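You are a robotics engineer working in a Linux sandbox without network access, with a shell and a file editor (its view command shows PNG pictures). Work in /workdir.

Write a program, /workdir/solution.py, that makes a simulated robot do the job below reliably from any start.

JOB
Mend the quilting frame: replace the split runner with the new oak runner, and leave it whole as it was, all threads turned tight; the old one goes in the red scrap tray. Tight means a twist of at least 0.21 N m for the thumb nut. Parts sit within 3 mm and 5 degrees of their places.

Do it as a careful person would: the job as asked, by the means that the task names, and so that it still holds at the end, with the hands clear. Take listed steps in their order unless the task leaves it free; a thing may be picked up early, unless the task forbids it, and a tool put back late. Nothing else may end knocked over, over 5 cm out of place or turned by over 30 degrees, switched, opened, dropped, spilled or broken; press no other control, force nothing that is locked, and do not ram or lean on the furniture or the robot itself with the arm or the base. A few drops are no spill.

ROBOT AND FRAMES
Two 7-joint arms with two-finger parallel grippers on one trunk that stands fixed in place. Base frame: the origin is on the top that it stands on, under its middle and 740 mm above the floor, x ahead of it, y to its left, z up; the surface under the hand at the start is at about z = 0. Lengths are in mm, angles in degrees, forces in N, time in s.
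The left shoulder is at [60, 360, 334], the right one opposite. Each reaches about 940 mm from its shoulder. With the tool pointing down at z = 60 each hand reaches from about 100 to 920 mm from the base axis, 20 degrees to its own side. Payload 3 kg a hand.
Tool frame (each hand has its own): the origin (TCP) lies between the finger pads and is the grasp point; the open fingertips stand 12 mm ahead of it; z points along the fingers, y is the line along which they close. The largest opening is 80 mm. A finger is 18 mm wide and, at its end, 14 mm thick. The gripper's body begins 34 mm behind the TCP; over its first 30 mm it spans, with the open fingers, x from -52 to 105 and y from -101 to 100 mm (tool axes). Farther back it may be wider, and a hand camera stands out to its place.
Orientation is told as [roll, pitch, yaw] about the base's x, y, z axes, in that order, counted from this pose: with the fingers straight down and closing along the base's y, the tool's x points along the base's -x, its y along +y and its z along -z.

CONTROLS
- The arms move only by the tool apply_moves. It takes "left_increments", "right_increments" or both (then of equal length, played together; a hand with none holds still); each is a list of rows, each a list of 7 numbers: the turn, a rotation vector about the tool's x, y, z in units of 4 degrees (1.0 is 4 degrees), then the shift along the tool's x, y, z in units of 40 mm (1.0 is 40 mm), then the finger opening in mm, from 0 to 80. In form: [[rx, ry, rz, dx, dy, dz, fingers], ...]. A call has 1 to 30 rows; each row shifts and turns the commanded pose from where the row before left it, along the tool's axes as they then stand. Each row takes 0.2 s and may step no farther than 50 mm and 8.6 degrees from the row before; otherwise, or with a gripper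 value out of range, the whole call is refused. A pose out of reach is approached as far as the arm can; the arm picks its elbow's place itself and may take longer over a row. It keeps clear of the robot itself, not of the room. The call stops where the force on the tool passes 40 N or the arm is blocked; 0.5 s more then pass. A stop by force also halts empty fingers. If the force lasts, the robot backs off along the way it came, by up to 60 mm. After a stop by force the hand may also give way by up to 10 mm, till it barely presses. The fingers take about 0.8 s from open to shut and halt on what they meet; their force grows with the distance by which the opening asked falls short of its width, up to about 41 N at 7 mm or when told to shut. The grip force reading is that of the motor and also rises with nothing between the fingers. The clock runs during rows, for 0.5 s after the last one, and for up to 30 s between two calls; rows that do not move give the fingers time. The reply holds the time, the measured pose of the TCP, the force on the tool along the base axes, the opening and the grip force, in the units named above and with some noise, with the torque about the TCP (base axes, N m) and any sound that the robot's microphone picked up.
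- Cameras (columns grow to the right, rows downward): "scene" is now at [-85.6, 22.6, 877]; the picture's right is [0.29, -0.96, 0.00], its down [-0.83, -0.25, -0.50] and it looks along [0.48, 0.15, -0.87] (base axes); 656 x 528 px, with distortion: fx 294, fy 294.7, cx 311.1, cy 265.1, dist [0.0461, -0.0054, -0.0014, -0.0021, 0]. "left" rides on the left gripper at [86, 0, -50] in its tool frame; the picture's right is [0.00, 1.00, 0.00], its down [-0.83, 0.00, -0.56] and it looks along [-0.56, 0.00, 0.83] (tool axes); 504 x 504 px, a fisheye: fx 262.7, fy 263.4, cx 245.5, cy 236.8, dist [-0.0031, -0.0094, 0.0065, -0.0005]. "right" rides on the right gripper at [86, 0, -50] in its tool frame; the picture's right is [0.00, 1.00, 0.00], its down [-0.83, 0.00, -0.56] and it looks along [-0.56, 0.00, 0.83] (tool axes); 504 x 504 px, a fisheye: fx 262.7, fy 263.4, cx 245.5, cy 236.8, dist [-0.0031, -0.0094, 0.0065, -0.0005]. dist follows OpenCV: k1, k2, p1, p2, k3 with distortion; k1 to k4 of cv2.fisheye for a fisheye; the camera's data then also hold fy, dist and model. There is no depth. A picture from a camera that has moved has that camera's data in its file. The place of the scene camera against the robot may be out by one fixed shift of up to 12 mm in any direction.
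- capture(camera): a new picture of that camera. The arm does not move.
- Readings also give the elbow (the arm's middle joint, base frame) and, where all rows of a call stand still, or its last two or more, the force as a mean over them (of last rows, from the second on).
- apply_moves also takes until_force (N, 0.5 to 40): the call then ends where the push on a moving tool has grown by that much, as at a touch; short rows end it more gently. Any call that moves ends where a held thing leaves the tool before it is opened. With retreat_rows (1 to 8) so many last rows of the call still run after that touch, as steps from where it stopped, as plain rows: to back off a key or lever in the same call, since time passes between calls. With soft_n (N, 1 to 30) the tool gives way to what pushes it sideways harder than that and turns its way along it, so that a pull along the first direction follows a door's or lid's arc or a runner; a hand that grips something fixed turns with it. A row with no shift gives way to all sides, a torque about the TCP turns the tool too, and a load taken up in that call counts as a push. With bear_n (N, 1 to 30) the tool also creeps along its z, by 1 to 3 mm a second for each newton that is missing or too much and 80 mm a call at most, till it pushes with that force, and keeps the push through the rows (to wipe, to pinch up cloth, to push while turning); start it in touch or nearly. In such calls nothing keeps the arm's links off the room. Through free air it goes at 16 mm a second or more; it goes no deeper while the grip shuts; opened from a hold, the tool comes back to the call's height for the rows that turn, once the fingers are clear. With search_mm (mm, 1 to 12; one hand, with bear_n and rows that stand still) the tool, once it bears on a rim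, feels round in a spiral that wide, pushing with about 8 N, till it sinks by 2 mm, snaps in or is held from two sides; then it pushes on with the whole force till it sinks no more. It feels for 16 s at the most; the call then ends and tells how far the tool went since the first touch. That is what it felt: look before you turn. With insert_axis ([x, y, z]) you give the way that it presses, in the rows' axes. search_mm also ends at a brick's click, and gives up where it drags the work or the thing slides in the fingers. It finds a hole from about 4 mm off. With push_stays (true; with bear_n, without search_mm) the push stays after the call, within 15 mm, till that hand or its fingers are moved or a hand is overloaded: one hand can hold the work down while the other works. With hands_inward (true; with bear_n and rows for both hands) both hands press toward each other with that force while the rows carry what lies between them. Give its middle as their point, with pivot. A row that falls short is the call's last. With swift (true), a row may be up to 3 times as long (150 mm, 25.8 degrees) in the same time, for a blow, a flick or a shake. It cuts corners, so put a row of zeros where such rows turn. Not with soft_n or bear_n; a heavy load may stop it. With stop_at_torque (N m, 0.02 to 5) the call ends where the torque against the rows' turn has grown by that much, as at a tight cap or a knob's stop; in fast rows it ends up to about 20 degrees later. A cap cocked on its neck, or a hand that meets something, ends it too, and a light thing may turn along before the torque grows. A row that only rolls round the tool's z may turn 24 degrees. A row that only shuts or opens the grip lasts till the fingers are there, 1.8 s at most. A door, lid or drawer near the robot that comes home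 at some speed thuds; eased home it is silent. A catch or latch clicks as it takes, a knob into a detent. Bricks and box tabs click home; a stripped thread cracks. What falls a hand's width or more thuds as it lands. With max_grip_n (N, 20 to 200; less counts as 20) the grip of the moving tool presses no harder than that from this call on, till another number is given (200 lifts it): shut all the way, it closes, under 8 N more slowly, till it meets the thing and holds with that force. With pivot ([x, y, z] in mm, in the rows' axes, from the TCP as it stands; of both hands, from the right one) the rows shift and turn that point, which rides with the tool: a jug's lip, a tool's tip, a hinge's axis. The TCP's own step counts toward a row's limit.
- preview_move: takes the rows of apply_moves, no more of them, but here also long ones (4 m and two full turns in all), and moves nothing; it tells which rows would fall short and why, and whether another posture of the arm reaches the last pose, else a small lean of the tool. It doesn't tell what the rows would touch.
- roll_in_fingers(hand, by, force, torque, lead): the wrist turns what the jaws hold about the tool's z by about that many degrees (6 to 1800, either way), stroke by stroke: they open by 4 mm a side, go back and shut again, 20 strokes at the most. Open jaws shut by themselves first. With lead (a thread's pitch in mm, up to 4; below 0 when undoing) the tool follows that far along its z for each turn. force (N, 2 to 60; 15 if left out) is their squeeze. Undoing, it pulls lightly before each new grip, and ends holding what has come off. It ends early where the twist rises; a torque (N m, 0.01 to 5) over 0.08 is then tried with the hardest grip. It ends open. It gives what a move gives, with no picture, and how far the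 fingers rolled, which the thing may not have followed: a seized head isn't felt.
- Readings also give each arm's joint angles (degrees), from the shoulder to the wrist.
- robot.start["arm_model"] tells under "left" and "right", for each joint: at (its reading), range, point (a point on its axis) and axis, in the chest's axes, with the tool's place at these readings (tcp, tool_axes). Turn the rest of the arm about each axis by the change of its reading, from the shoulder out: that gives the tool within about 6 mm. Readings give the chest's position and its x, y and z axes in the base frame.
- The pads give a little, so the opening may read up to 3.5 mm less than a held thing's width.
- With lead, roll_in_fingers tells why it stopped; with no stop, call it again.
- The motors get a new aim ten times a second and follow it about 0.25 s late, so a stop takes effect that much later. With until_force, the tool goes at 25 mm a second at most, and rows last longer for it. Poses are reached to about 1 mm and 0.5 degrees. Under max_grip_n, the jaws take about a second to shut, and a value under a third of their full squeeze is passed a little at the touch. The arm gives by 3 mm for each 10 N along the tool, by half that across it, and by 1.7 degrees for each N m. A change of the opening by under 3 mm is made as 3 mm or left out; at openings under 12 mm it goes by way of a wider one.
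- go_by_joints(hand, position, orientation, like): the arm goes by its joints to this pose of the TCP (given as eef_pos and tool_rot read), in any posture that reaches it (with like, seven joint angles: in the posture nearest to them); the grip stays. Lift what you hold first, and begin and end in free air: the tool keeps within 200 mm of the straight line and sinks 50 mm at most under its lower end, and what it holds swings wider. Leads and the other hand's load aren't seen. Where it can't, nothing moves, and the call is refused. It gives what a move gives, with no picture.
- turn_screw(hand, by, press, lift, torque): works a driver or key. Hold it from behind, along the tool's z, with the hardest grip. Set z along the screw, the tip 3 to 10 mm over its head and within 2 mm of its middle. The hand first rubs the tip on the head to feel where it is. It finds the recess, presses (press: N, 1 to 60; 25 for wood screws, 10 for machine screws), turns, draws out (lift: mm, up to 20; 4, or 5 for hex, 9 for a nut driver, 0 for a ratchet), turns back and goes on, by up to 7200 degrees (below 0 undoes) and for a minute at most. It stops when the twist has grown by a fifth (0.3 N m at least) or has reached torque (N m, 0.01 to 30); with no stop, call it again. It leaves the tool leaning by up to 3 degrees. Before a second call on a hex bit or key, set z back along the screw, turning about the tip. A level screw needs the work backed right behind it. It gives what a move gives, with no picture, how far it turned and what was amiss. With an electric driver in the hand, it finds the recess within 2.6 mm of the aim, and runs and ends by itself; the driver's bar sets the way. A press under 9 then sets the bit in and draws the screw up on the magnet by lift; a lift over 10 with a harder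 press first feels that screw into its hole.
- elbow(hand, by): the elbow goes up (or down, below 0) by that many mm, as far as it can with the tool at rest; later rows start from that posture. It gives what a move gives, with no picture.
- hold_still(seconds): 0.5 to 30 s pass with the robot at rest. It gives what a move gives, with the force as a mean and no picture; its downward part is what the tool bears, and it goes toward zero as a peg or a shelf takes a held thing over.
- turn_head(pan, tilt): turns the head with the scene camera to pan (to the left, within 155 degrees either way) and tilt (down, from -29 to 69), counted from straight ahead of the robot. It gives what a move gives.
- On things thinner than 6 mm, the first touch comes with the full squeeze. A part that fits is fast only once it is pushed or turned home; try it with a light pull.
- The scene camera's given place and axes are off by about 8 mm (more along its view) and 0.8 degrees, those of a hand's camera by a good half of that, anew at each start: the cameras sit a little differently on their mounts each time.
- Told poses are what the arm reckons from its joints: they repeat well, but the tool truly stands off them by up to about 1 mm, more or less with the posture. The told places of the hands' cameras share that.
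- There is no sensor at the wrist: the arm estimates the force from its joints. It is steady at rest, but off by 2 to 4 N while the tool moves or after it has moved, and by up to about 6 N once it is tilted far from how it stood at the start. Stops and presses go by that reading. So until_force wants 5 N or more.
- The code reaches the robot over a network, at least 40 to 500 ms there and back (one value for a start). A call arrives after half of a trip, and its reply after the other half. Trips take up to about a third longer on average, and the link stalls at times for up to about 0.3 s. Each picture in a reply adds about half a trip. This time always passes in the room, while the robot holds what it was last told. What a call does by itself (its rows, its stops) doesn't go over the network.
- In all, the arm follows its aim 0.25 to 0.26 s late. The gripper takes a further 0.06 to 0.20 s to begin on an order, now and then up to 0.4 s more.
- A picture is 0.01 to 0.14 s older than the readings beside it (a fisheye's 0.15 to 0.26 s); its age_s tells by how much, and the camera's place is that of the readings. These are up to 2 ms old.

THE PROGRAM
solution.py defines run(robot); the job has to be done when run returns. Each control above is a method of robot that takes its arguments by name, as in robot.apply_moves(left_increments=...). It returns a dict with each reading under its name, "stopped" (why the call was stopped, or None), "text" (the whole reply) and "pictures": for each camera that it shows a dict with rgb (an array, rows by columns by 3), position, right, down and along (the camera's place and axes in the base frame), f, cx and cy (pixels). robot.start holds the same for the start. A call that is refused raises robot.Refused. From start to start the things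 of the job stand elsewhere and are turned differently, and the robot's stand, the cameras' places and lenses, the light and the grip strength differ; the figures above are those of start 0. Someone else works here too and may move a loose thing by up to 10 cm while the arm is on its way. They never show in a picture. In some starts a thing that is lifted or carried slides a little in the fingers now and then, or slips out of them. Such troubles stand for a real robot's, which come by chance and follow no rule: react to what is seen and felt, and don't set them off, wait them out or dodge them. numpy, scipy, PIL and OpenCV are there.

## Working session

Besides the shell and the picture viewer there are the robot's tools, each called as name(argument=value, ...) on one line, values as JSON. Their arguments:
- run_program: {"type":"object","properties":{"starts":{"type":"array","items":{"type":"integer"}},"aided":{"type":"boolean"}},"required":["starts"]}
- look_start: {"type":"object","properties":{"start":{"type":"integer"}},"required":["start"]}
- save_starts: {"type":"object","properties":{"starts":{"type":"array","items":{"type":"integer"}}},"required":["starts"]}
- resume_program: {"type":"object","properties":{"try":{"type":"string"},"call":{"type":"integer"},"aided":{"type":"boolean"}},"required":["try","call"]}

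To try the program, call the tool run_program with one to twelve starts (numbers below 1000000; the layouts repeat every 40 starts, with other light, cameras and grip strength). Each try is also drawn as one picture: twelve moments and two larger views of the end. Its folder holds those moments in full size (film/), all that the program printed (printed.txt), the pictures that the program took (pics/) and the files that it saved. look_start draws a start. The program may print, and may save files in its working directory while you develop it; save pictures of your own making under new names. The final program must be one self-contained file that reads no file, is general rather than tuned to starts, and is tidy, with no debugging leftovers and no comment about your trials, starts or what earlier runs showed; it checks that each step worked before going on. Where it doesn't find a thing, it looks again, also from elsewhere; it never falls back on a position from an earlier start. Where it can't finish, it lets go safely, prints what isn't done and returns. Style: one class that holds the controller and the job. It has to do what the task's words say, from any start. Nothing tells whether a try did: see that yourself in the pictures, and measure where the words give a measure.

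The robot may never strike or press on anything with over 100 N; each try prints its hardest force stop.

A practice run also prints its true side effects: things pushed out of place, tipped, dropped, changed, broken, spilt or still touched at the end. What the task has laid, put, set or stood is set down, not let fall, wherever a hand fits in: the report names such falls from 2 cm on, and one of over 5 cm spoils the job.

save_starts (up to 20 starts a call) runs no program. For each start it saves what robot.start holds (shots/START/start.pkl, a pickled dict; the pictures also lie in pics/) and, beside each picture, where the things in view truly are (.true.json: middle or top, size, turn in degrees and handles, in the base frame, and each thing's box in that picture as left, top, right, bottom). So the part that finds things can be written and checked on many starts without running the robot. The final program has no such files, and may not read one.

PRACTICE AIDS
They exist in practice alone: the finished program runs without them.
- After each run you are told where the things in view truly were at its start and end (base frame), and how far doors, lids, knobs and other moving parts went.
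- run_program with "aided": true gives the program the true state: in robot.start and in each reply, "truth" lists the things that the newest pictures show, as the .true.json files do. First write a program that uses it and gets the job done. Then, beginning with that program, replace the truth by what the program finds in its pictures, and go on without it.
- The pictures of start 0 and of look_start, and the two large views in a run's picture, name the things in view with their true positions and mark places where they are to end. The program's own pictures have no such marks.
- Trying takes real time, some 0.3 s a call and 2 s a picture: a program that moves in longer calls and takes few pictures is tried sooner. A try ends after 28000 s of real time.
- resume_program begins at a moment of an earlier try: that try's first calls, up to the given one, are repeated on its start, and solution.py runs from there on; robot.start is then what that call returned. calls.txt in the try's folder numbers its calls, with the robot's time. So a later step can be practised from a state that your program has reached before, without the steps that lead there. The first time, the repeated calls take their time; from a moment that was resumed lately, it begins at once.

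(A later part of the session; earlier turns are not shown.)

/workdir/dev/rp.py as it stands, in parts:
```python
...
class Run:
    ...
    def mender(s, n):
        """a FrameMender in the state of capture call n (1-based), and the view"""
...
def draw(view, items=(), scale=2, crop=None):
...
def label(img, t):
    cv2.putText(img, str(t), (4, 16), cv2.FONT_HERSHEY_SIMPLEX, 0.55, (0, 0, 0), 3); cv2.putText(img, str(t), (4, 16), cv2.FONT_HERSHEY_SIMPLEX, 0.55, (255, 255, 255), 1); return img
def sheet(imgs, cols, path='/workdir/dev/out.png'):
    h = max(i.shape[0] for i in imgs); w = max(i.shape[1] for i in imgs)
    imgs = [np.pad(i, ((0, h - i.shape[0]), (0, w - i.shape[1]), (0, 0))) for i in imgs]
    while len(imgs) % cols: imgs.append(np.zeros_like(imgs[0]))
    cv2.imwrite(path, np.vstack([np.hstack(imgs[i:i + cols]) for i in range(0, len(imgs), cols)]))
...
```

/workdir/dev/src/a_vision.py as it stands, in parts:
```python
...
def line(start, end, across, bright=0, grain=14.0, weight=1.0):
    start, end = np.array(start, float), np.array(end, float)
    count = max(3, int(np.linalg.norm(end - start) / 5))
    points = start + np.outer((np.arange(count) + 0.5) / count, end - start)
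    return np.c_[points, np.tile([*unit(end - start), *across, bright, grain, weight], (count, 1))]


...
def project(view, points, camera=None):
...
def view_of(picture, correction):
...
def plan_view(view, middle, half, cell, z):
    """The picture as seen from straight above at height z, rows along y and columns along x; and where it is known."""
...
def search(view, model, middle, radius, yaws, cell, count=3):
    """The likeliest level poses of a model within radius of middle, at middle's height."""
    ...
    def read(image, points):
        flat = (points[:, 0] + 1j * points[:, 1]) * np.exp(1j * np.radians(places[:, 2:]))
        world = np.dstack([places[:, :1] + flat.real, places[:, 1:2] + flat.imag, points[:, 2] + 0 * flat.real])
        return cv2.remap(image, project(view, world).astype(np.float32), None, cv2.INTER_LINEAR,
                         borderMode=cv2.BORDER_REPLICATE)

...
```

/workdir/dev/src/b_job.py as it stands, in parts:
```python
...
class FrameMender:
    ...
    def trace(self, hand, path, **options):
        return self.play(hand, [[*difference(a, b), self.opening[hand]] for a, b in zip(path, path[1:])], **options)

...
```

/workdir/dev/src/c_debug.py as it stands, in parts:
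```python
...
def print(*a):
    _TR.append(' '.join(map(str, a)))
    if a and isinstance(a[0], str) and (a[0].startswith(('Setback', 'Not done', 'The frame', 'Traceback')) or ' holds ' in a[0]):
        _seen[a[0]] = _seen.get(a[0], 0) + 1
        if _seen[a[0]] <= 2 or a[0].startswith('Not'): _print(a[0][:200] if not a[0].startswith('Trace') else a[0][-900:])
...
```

View /workdir/dev/out.png

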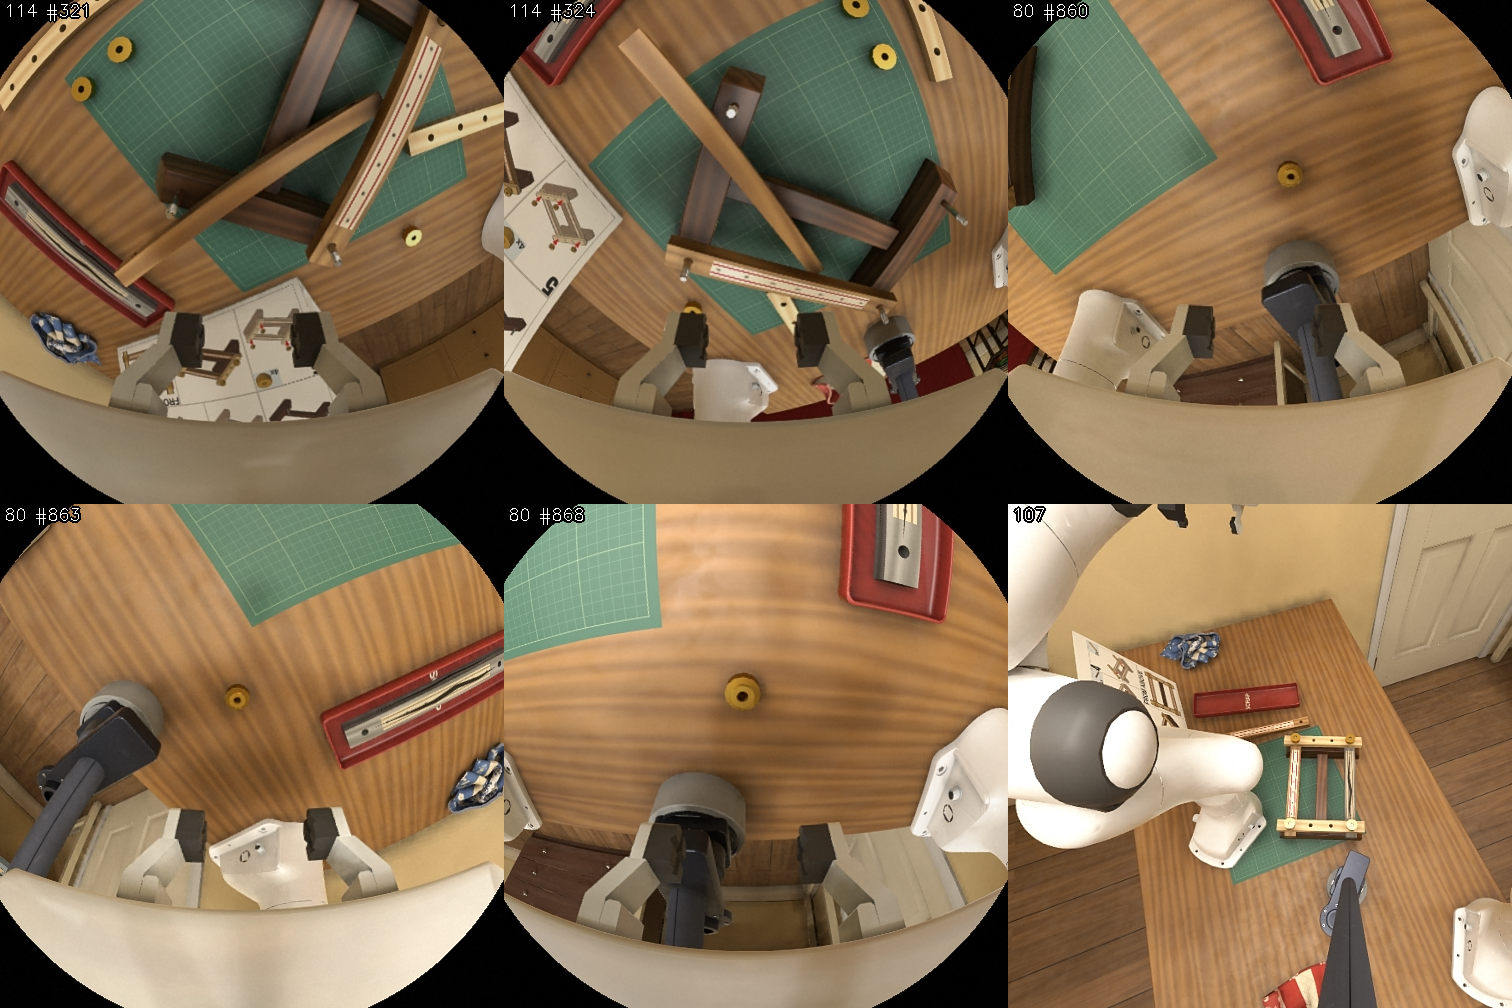

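```bash
cd /workdir/dev; cat > t6.py <<'E'
from rp import *
R=Run('013_start86')
for n,(name,k,d,s) in enumerate(R.calls,1):
    if d.get('stopped') and 'limit' in d['stopped']: print(n,name,{a:b for a,b in k.items() if 'incr' not in a},d['stopped'],d['time_s']); N=n
L=open(R.dir+'/trace.txt',errors='ignore').read().split('\n')
import re
for l in L:
    m=re.search(r'#(\d+)',l)
    if m and N-8<=int(m.group(1))<=N+6: print(l[:190])
S=pickle.load(open('surveys.pkl','rb')); ims=[]
for s in (58,40):
    d=S[s]; view=view_of(d['pic'],d['corr'])
    im=plan_view(view,[300,-100],200,4.,0)[0][...,::-1].clip(0,255).astype(np.uint8).copy()
    for y in (-500,-600,-700): cv2.line(im,(0,200+(y+100)//4),(400,200+(y+100)//4),(255,0,0),1)
    ims.append(label(np.ascontiguousarray(cv2.resize(im,None,fx=1.5,fy=1.5).transpose(1,0,2)[::-1,::-1]),s))
R=Run('013_start80'); m,v=R.mender(868)
ims.append(draw(v,[],10,(210,160,270,220)))
R=Run('013_start80'); m,v=R.mender(834)
u=project(v,np.array([[165.9,-25.2,8]]))[0].astype(int)
ims.append(draw(v,[],7,(u[0]-42,u[1]-42,u[0]+42,u[1]+42)))
sheet(ims,4)
E
python3 t6.py; grep -a -B62 -A22 'did not come' ../runs/013_start96/trace.txt | grep -a 'stroke\|held_tw' | cut -c16-140 | paste - - | awk '{print $6,$7,$10,$11,$12,$13,$14,$15,$16,$17,$18,$19,$20,$NF}' | head -42
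```

```text
770 apply_moves {'until_force': 8.0} stopped in row 6 (left hand): the force on the tool passed its limit at 40 N (the readings are from after the stop); the commanded pose is now the measured one 1421.4
 1419.1 #769    settle left (122.2 -99.7 116.1 y-171.4) -> None [-0.54  0.21  0.03  0.34  0.09 -0.15]
 1421.4 #770    touch_down left 106.07 8.00 -> 105.75 (121.5 -99.3 105.7 y-171.3) F[1.7, 2.9, 0.8] w27.0
 1422.5 #772    follow view thumb nut 4 -> None [  0.63   0.24 -15.87   0.06   0.09  -0.15] looks [  0.97   0.32 -16.03   0.03  -0.16  -0.15]
 1422.5 #772   enter left (121.6 -100.0 89.9 y-171.6) 96.20 -> True top 90.1
 1424.4 #773   touch_down left 100.77 5.00 -> 105.89 (121.7 -99.3 105.9 y-171.3) F[2.2, 1.0, 2.1] w27.0
 1426.2 #774   let_go left 89.90 -> None (121.7 -99.3 105.8 y-171.3) F[2.6, 1.2, 2.3] w34.0
left thumb -8 42.00 -> None (351.6 151.2 98.3 y130.3) F[-1.0, -2.4, 1.2] q-194
left thumb -8 42.00 -> None (351.3 151.3 98.3 y152.7) F[-1.2, -1.9, 0.1] q-172
left thumb -8 42.00 -> None (351.4 151.5 98.3 y144.5) F[0.4, -1.3, 1.1] q-180
left thumb -8 42.00 -> None (351.4 151.7 98.3 y136.4) F[0.1, -0.9, 1.0] q-188
left thumb -90 22.00 -> None (351.5 151.9 98.3 y136.1) F[-0.8, -2.4, 1.4] q-188
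left thumb -8 200.00 -> None (351.5 151.0 98.4 y128.5) F[0.9, 0.8, 0.4] q-196
left thumb -8 200.00 -> None (351.3 151.1 98.4 y150.7) F[0.5, -1.1, 1.5] q-174
left thumb -8 200.00 -> None (351.4 151.3 98.4 y142.5) F[0.2, -1.3, 0.5] q-182
left thumb -8 200.00 -> None (351.4 151.5 98.4 y134.3) F[0.4, 0.2, 1.1] q-190
left thumb -90 22.00 -> None (351.5 151.5 98.4 y134.0) F[0.5, -0.3, 2.0] q-190
left thumb -8 200.00 -> None (351.3 151.5 98.4 y156.6) F[0.0, -1.9, 0.4] q-168
left thumb -8 200.00 -> None (351.6 151.4 98.4 y148.8) F[-1.8, -1.3, 2.1] q-176
left thumb -8 200.00 -> None (350.9 151.9 98.1 y140.4) F[-0.5, -0.1, 0.2] q-184
left thumb -8 200.00 -> None (351.0 152.0 98.1 y132.3) F[-0.8, 0.4, 1.1] q-192
left thumb -90 22.00 -> None (351.1 151.7 98.1 y132.1) F[-1.2, 0.4, 0.9] q-192
left thumb -8 200.00 -> None (350.8 151.7 98.1 y154.9) F[-0.5, -0.4, 1.2] q-170
left thumb -8 200.00 -> None (350.8 151.8 98.1 y146.8) F[0.4, -1.5, -0.3] q-178
left thumb -8 200.00 -> None (350.9 151.8 98.1 y138.3) F[-0.7, -1.5, -2.2] q-186
left thumb -8 200.00 -> None (351.0 151.8 98.1 y130.2) F[-0.9, -1.1, -0.7] q-194
left thumb -90 22.00 -> None (351.3 152.0 98.1 y130.0) F[1.0, 3.4, 0.2] q-194
left thumb -8 200.00 -> None (351.0 151.4 98.1 y152.9) F[0.2, -2.6, 1.3] q-172
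left thumb -8 200.00 -> None (351.1 151.6 98.1 y144.8) F[-0.7, -1.4, 1.7] q-180
left thumb -8 200.00 -> None (351.6 151.3 99.3 y136.3) F[-0.3, -2.2, 2.8] q-188
left thumb -8 200.00 -> None (351.3 151.9 97.9 y128.0) F[3.7, 0.3, 1.1] q-196
left thumb -90 22.00 -> None (351.4 152.0 98.3 y127.9) F[-0.2, 0.0, 0.6] q-196
left thumb -8 200.00 -> None (351.0 150.8 98.1 y151.0) F[-1.1, -1.4, 0.2] q-173
left thumb -8 200.00 -> None (351.0 151.0 98.1 y142.2) F[-0.5, -3.0, 0.1] q-182
left thumb -8 200.00 -> None (351.0 151.1 98.1 y134.2) F[-0.6, -0.2, 1.7] q-190
left thumb -8 200.00 -> None (350.6 151.3 98.5 y156.3) F[1.7, -0.8, 0.0] q-168
left thumb -8 42.00 -> None (351.2 151.1 97.5 y142.6) F[0.2, -1.7, 3.9] q-182
left thumb -8 42.00 -> None (351.2 151.1 97.9 y134.5) F[0.9, -1.3, 2.0] q-190
left thumb -8 42.00 -> None (351.6 151.0 98.6 y156.4) F[1.4, -2.6, 1.4] q-168
left thumb -8 42.00 -> None (351.8 150.9 98.5 y149.0) F[-1.1, -1.7, 1.2] q-175
left thumb -8 42.00 -> None (351.8 150.8 98.4 y140.7) F[0.4, -3.1, -0.8] q-184
left thumb -8 42.00 -> None (351.9 150.7 98.3 y132.5) F[0.4, -1.6, 1.2] q-192
left thumb -8 42.00 -> None (351.7 150.8 98.3 y154.7) F[0.2, -2.0, 1.8] q-170
left thumb -8 42.00 -> None (351.8 150.8 98.3 y146.8) F[1.9, -1.4, 0.1] q-178
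             0.33
```

View /workdir/dev/out.png

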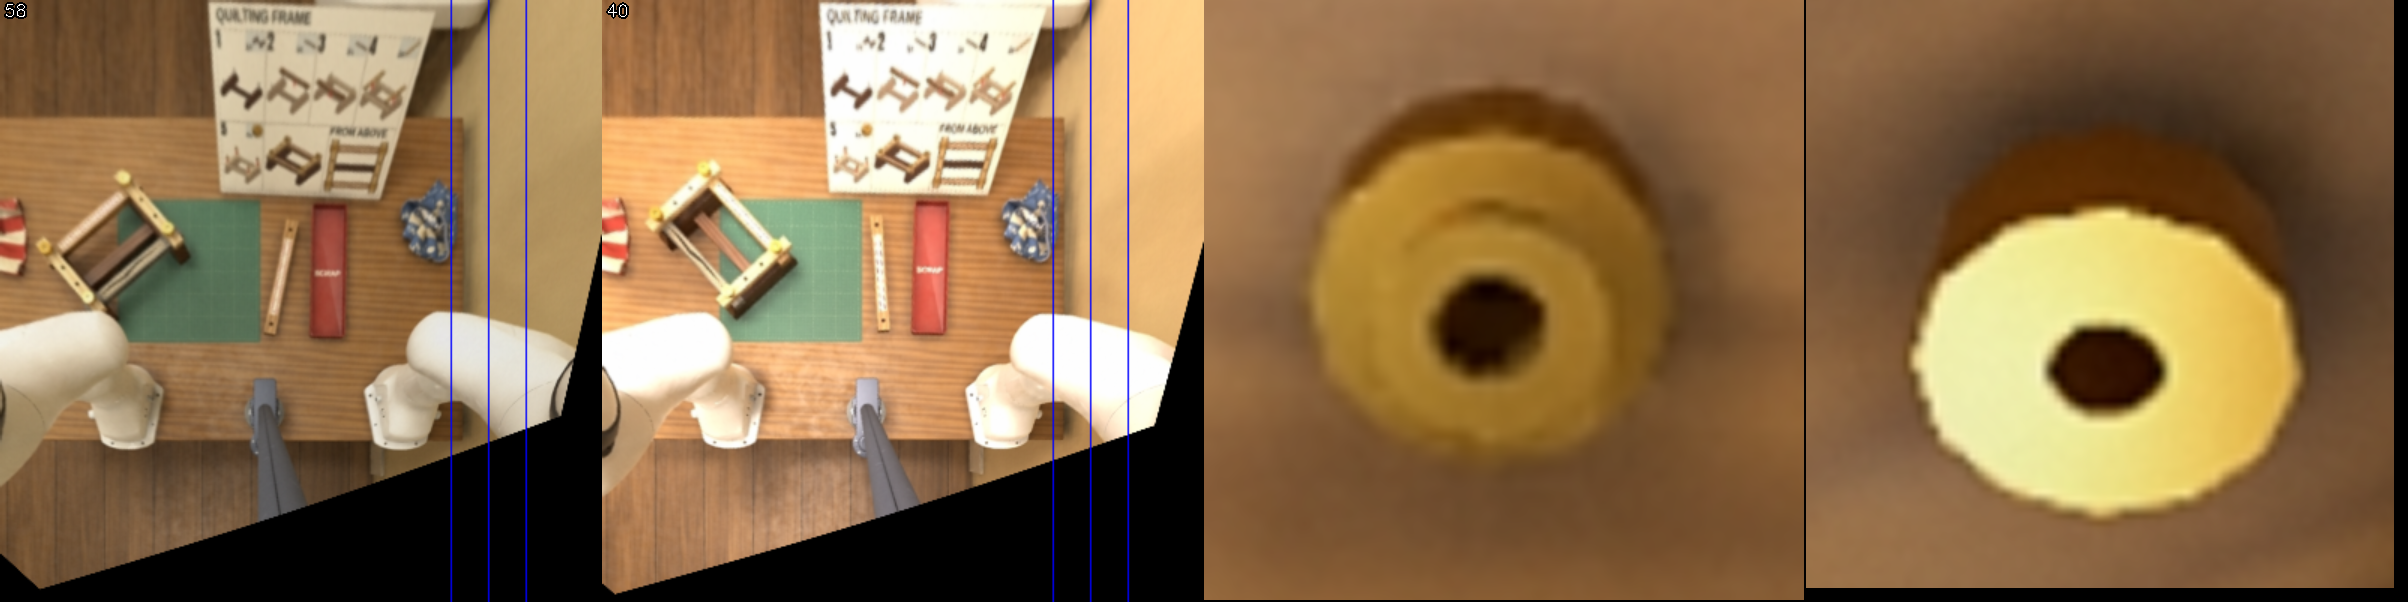

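```bash
cd /workdir/dev; cat > t7.py <<'E'
import re,sys
L=open('/workdir/runs/%s/trace.txt'%sys.argv[1],errors='ignore').read().split('\n')
out=[];on=False
for l in L:
    if '>tighten' in l: out.append('\n'+l[14:]+': '); on=True
    if on:
        m=re.search(r'stroke \w+ thumb nut \d (\S+) (\S+) -> None \(\S+ \S+ (\S+) y(\S+)\).* w(\S+) g(\S+) T(\S+) q(\S+)',l)
        if m: out.append('[%s/%d y%s w%s T%s'%(m.group(1)[:4],float(m.group(2)),m.group(4)[:-2],m.group(5),m.group(7)))
        m=re.search(r'held_twist \w+ -> (\S+)',l)
        if m: out.append('=%s] '%m.group(1))
        if 'Setback' in l or 'holds' in l: out.append(l); on=False
print(''.join(out))
E
python3 t7.py 013_start96; python3 t7.py 013_start86 | cut -c1-700;  python3 t7.py 013_start80 | cut -c1-900
```

```text
tighten thumb nut 1: [-300/22 y127 w27.4 T-0.05[-300/22 y126 w27.4 T-0.02[-300/22 y127 w27.4 T-0.09[-300/22 y127 w27.4 T-0.07[-300/22 y127 w27.4 T-0.02[-300/22 y127 w27.4 T-0.05[-300/22 y127 w27.4 T-0.13[-137/22 y140 w27.4 T0.06[-8/42 y132 w26.6 T0.20=0.15] [-8/42 y154 w26.6 T0.44=0.23] [-8/42 y146 w27.2 T0.38=0.14] [-8/42 y138 w27.2 T0.12=0.03] [-8/42 y130 w26.6 T0.21=-0.08] [-8/42 y152 w26.9 T0.48=0.21] [-8/42 y144 w27.2 T0.29=0.18] [-8/42 y136 w27.2 T0.24=-0.09] [-90/22 y136 w27.4 T0.08=-0.05] [-8/200 y128 w26.6 T0.21=0.12] [-8/200 y150 w26.9 T0.28=0.10] [-8/200 y142 w27.2 T0.37=0.16] [-8/200 y134 w26.9 T0.17=-0.05] [-90/22 y134 w27.4 T0.00=0.00] [-8/200 y156 w26.6 T0.43=0.12] [-8/200 y148 w26.9 T0.33=0.10] [-8/200 y140 w27.2 T0.29=0.06] [-8/200 y132 w26.9 T0.03=-0.09] [-90/22 y132 w27.2 T-0.03=-0.10] [-8/200 y154 w26.6 T0.43=0.12] [-8/200 y146 w27.2 T0.36=0.20] [-8/200 y138 w27.2 T0.32=0.06] [-8/200 y130 w26.6 T0.07=-0.12] [-90/22 y130 w27.2 T0.04=-0.08] [-8/200 y152 w26.6 T0.58=0.20] [-8/200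 y144 w27.2 T0.42=0.21] [-8/200 y136 w27.2 T0.26=-0.01] [-8/200 y128 w26.9 T-0.06=-0.14] [-90/22 y127 w26.9 T0.00=-0.13] [-8/200 y151 w26.9 T0.49=0.23] [-8/200 y142 w27.2 T0.32=0.02] [-8/200 y134 w27.2 T0.24=-0.02] [-8/200 y156 w26.6 T-0.05=0.09] Setback: thumb nut 1 did not come tight.
tighten thumb nut 1: [-8/42 y142 w27.4 T0.39=0.15] [-8/42 y134 w27.4 T0.21=-0.03] [-8/42 y156 w26.6 T0.17=0.06] [-8/42 y149 w26.9 T0.40=0.11] [-8/42 y140 w27.2 T0.24=0.14] [-8/42 y132 w26.9 T0.13=0.05] [-8/42 y154 w26.6 T0.17=0.17] [-8/42 y146 w26.9 T0.52=0.33] thumb nut 1 holds 0.33 N m
tighten thumb nut 2: [-300/22 y115 w26.9 T-0.17[-300/22 y97 w27.2 T-0.08[-300/22 y96 w26.9 T0.15[-300/22 y95 w26.9 T-0.04[-300/22 y95 w26.6 T-0.04[-300/22 y94 w26.6 T0.01[-300/22 y95 w26.6 T-0.09[-137/22 y107 w26.9 T-0.14[-8/42 y100 w26.9 T0.31=0.13] [-8/42 y122 w27.4 T0.27=0.16] [-8/42 y113 w27.2 T0.24=-0.08] [-8/42 y105 w26.6 T-0.15=-0.02] [-8/42 y98 w26.9 T0.44=0.31] thumb nut 2 holds 0.31 N m
tighten thumb nut 3: [-300/22 y-19 w26.9 T-0.03[-300/22 y-20 w26.9 T0.01[-300/22 y-20 w26.6 T-0.07[-300/22 y-20 w26.6 T-0.05[-300/22 y-20 w26.6 T-0.03[-300/22 y-20 w26.6 T0.18[-300/22 y-21 w26.6 T-0.11[-137/22 y-8 w27.4 T0.11[-8/42 y-16 w27.2 T0.18=0.15] [-8/42 y5 w26.9 T0.06=0.00] [-8/42 y-2 w26.6 T0.37=0.31] thumb nut 3 holds 0.31 N m
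tighten thumb nut 4: [-300/22 y88 w26.9 T-0.01[-300/22 y82 w26.9 T0.19[-300/22 y81 w27.2 T0.09[-300/22 y81 w26.9 T0.09[-300/22 y80 w26.9 T-0.05[-300/22 y80 w26.9 T-0.02[-300/22 y80 w26.6 T0.07[-137/22 y92 w27.2 T0.33[-8/42 y85 w27.2 T0.37=0.22] [-8/42 y106 w27.2 T-0.04=0.04] [-8/42 y99 w26.6 T0.15=0.09] [-8/42 y91 w26.9 T0.50=0.23] [-8/42 y83 w27.2 T0.26=0.16] [-8/42 y105 w27.2 T0.18=-0.17] [-8/42 y96 w26.6 T0.16=-0.01] [-8/42 y89 w26.9 T0.31=0.32] thumb nut 4 holds 0.32 N m

tighten thumb nut 1: [-300/22 y-61 w27.8 T0.16[-300/22 y-64 w27.4 T0.14[-300/22 y-65 w27.4 T0.21[-300/22 y-63 w27.8 T0.10[-300/22 y-65 w27.4 T0.20[-300/22 y-65 w27.4 T0.18[-300/22 y-65 w27.4 T0.02[-137/22 y-52 w27.4 T-0.12[-8/42 y-60 w26.6 T0.40=0.10] [-8/42 y-37 w26.6 T0.45=0.35] thumb nut 1 holds 0.35 N m
tighten thumb nut 2: [-300/22 y-75 w27.8 T0.00[-300/22 y-74 w27.4 T0.30[-300/22 y-74 w27.4 T0.25[-300/22 y-75 w27.4 T0.11[-300/22 y-74 w27.4 T0.31[-300/22 y-75 w27.4 T0.25[-300/22 y-76 w27.4 T0.07[-137/22 y-64 w27.0 T0.24[-8/42 y-71 w26.6 T0.65=0.25] [-8/42 y-49 w27.0 T0.48=0.17] [-8/42 y-58 w27.0 T0.41=-0.02] [-8/42 y-66 w26.6 T0.10=-0.01] [-8/42 y-73 w26.6 T0.56=0.31] thumb nut 2 holds 0.31 N m
tighten thumb nut 3: [-300/22 y-26 w26.6 T0.03[-300/22 y-29 w26.6 T-0.01[-300/22 y-28 w26.6 T0.04[-300/22 y-29 w26.6 T0.09[-300/22 y-30 w27.0 T0.16[-300/22 y-29 w26.6 T0.09[-300/22 y-30 w26.6 T0.11[-137/22 y-17 w27.4 T0.01[-8/42 y-25 w27.4 T0.19=0.09] [-8/42 y-3 w26.6 T0.05=0.04] [-8/42 y-10 w26.6 T0.50=0.29] thumb nut 3 holds 0.29 N m
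tighten thumb nut 4: [-300/22 y79 w27.4 T-0.24[-300/22 y73 w27.4 T-0.33[-300/22 y73 w27.4 T-0.16[-300/22 y73 w27.4 T-0.07[-300/22 y73 w27.8 T-0.20[-300/22 y73 w27.4 T-0.16[-300/22 y72 w27.4 T-0.22[-137/22 y84 w27.4 T-0.24[-8/42 y77 w26.6 T-0.06=0.19] [-8/42 y99 w26.6 T0.29=0.29] thumb nut 4 holds 0.29 N m

tighten thumb nut 1: [-300/22 y138 w26.8 T-0.02[-300/22 y135 w26.8 T0.02[-300/22 y135 w26.8 T-0.14[-300/22 y135 w26.8 T-0.20[-300/22 y135 w26.8 T-0.04[-300/22 y135 w26.8 T-0.12[-300/22 y135 w26.8 T-0.13[-137/22 y147 w27.2 T0.03[-8/42 y140 w27.2 T0.27=0.25] [-8/42 y161 w27.2 T0.00=0.05] [-8/42 y153 w26.5 T-0.19=-0.23] [-8/42 y146 w26.8 T0.26=0.25] [-8/42 y138 w27.2 T0.11=0.12] [-8/42 y159 w27.5 T0.04=0.09] [-8/42 y151 w26.5 T-0.05=-0.17] [-8/42 y144 w27.0 T0.22=0.22] [-90/22 y143 w27.2 T0.27=0.23] [-8/200 y135 w27.2 T0.19=0.00] [-8/200 y157 w27.2 T0.25=0.03] [-8/200 y149 w26.8 T0.02=0.01] [-8/200 y142 w27.0 T0.49=0.15] [-90/22 y141 w27.2 T0.16=0.12] [-8/200 y163 w27.2 T0.07=0.11] [-8/200 y155 w27.2 T0.13=-0.01] [-8/200 y147 w26.5 T0.26=0.10] [-8/200 y140 w27.0 T0.50=0.29] thumb nut 1 holds 0.29 N m
tighten thumb nut 2: [-300/22 y-36 w27.5 T-0.11[-300/22 y-56 w27.0 T-0.15[-300/22 y-58 w27.2 T-0.06[-300/22 y-59 w27.2 T-0.15[-300/22 y-58 w27.0 T-0.15[-300/22 y-58 w27.0 T-0.21[-300/22 y-59 w27.0 T-0.05[-137/22 y-46 w27.5 T0.09[-8/42 y-54 w27.0 T-0.04=0.11] [-8/42 y-31 w26.5 T0.27=0.21] [-8/42 y-39 w26.5 T0.34=0.27] [-8/42 y-48 w27.2 T0.25=0.23] [-8/42 y-56 w27.2 T0.20=0.09] [-8/42 y-34 w26.8 T-0.08=-0.16] [-8/42 y-41 w26.8 T0.40=0.30] thumb nut 2 holds 0.30 N m
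tighten thumb nut 3: [-300/22 y158 w27.0 T-0.25[-300/22 y138 w27.5 T-0.14[-300/22 y136 w27.5 T-0.09[-300/22 y135 w27.5 T-0.02[-300/22 y135 w27.5 T-0.12[-300/22 y135 w27.5 T0.08[-300/22 y134 w27.5 T-0.01[-137/22 y147 w27.2 T-0.19[-8/42 y140 w26.5 T0.23=0.29] thumb nut 3 holds 0.29 N m
```

```bash
cd /workdir/runs; for s in 107 112 114 96 88 85 79 78 86 90 105 80; do echo -n "$s: "; grep -a ' enter \|circle_down\|draw_off' 013_start$s/trace.txt | grep -a -v draw_off | sed -E 's/.*circle_down \w+ 4.00 ([0-9.]+).*/C\1/; s/.*enter .* ([0-9.]+) -> (\w+) top (.*)/\3/' | tr '\n' ' '; echo; done; grep -a -h ' settle ' 013_*/trace.txt | awk '{gsub(/#/,"",$2); print $2}' >/dev/null; python3 - <<'E'
import re,glob,numpy as np
its=[];err=[]
for f in glob.glob('/workdir/runs/013_*/trace.txt'):
    prev=0
    for l in open(f,errors='ignore'):
        m=re.search(r'#(\d+)',l)
        if not m: continue
        n=int(m.group(1))
        if ' settle ' in l:
            its.append(n-prev); e=np.array(l[l.rfind('[')+1:l.rfind(']')].split(),float); err.append([np.hypot(*e[:2]),abs(e[5])])
        prev=n
print(np.bincount(its)); err=np.array(err); print(np.percentile(err,[50,80,90,99],axis=0))
E
```

```text
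107: 
112: 90.4 76.1 90.2 76.3 89.8 75.1 90.7 90.8 90.0 89.9 
114: 
96: 89.9 76.5 90.8 77.0 89.6 C1.60 76.7 89.7 C1.60 89.7 89.9 89.8 
88: 90.5 75.6 91.6 76.4 89.5 76.9 90.0 89.8 89.7 89.7 
85: 91.1 C1.60 75.5 90.0 75.4 90.1 C1.60 76.4 89.8 
79: 91.5 76.0 90.2 C1.60 75.9 90.6 77.1 91.0 89.9 90.0 89.9 
78: 91.2 77.7 89.3 76.5 90.0 77.3 91.3 90.6 90.9 89.8 
86: 90.4 76.4 89.7 76.6 90.1 76.8 90.2 90.9 89.7 90.1 
90: 91.2 75.8 89.5 76.9 91.3 77.4 90.7 90.1 89.8 C1.60 89.7 
105: 91.4 76.3 91.3 76.7 90.8 76.3 89.9 91.6 90.0 90.0 
80: 90.5 C1.60 76.3 89.1 C1.60 75.6 90.9 76.7 89.6 89.9 89.7 
[ 10  41  27  18  16  16  15  13  17   9   6   8   6   7 100]
[[0.24186773 0.07      ]
 [0.35278834 0.15      ]
 [0.58091254 0.25      ]
 [0.9386653  0.38      ]]
```

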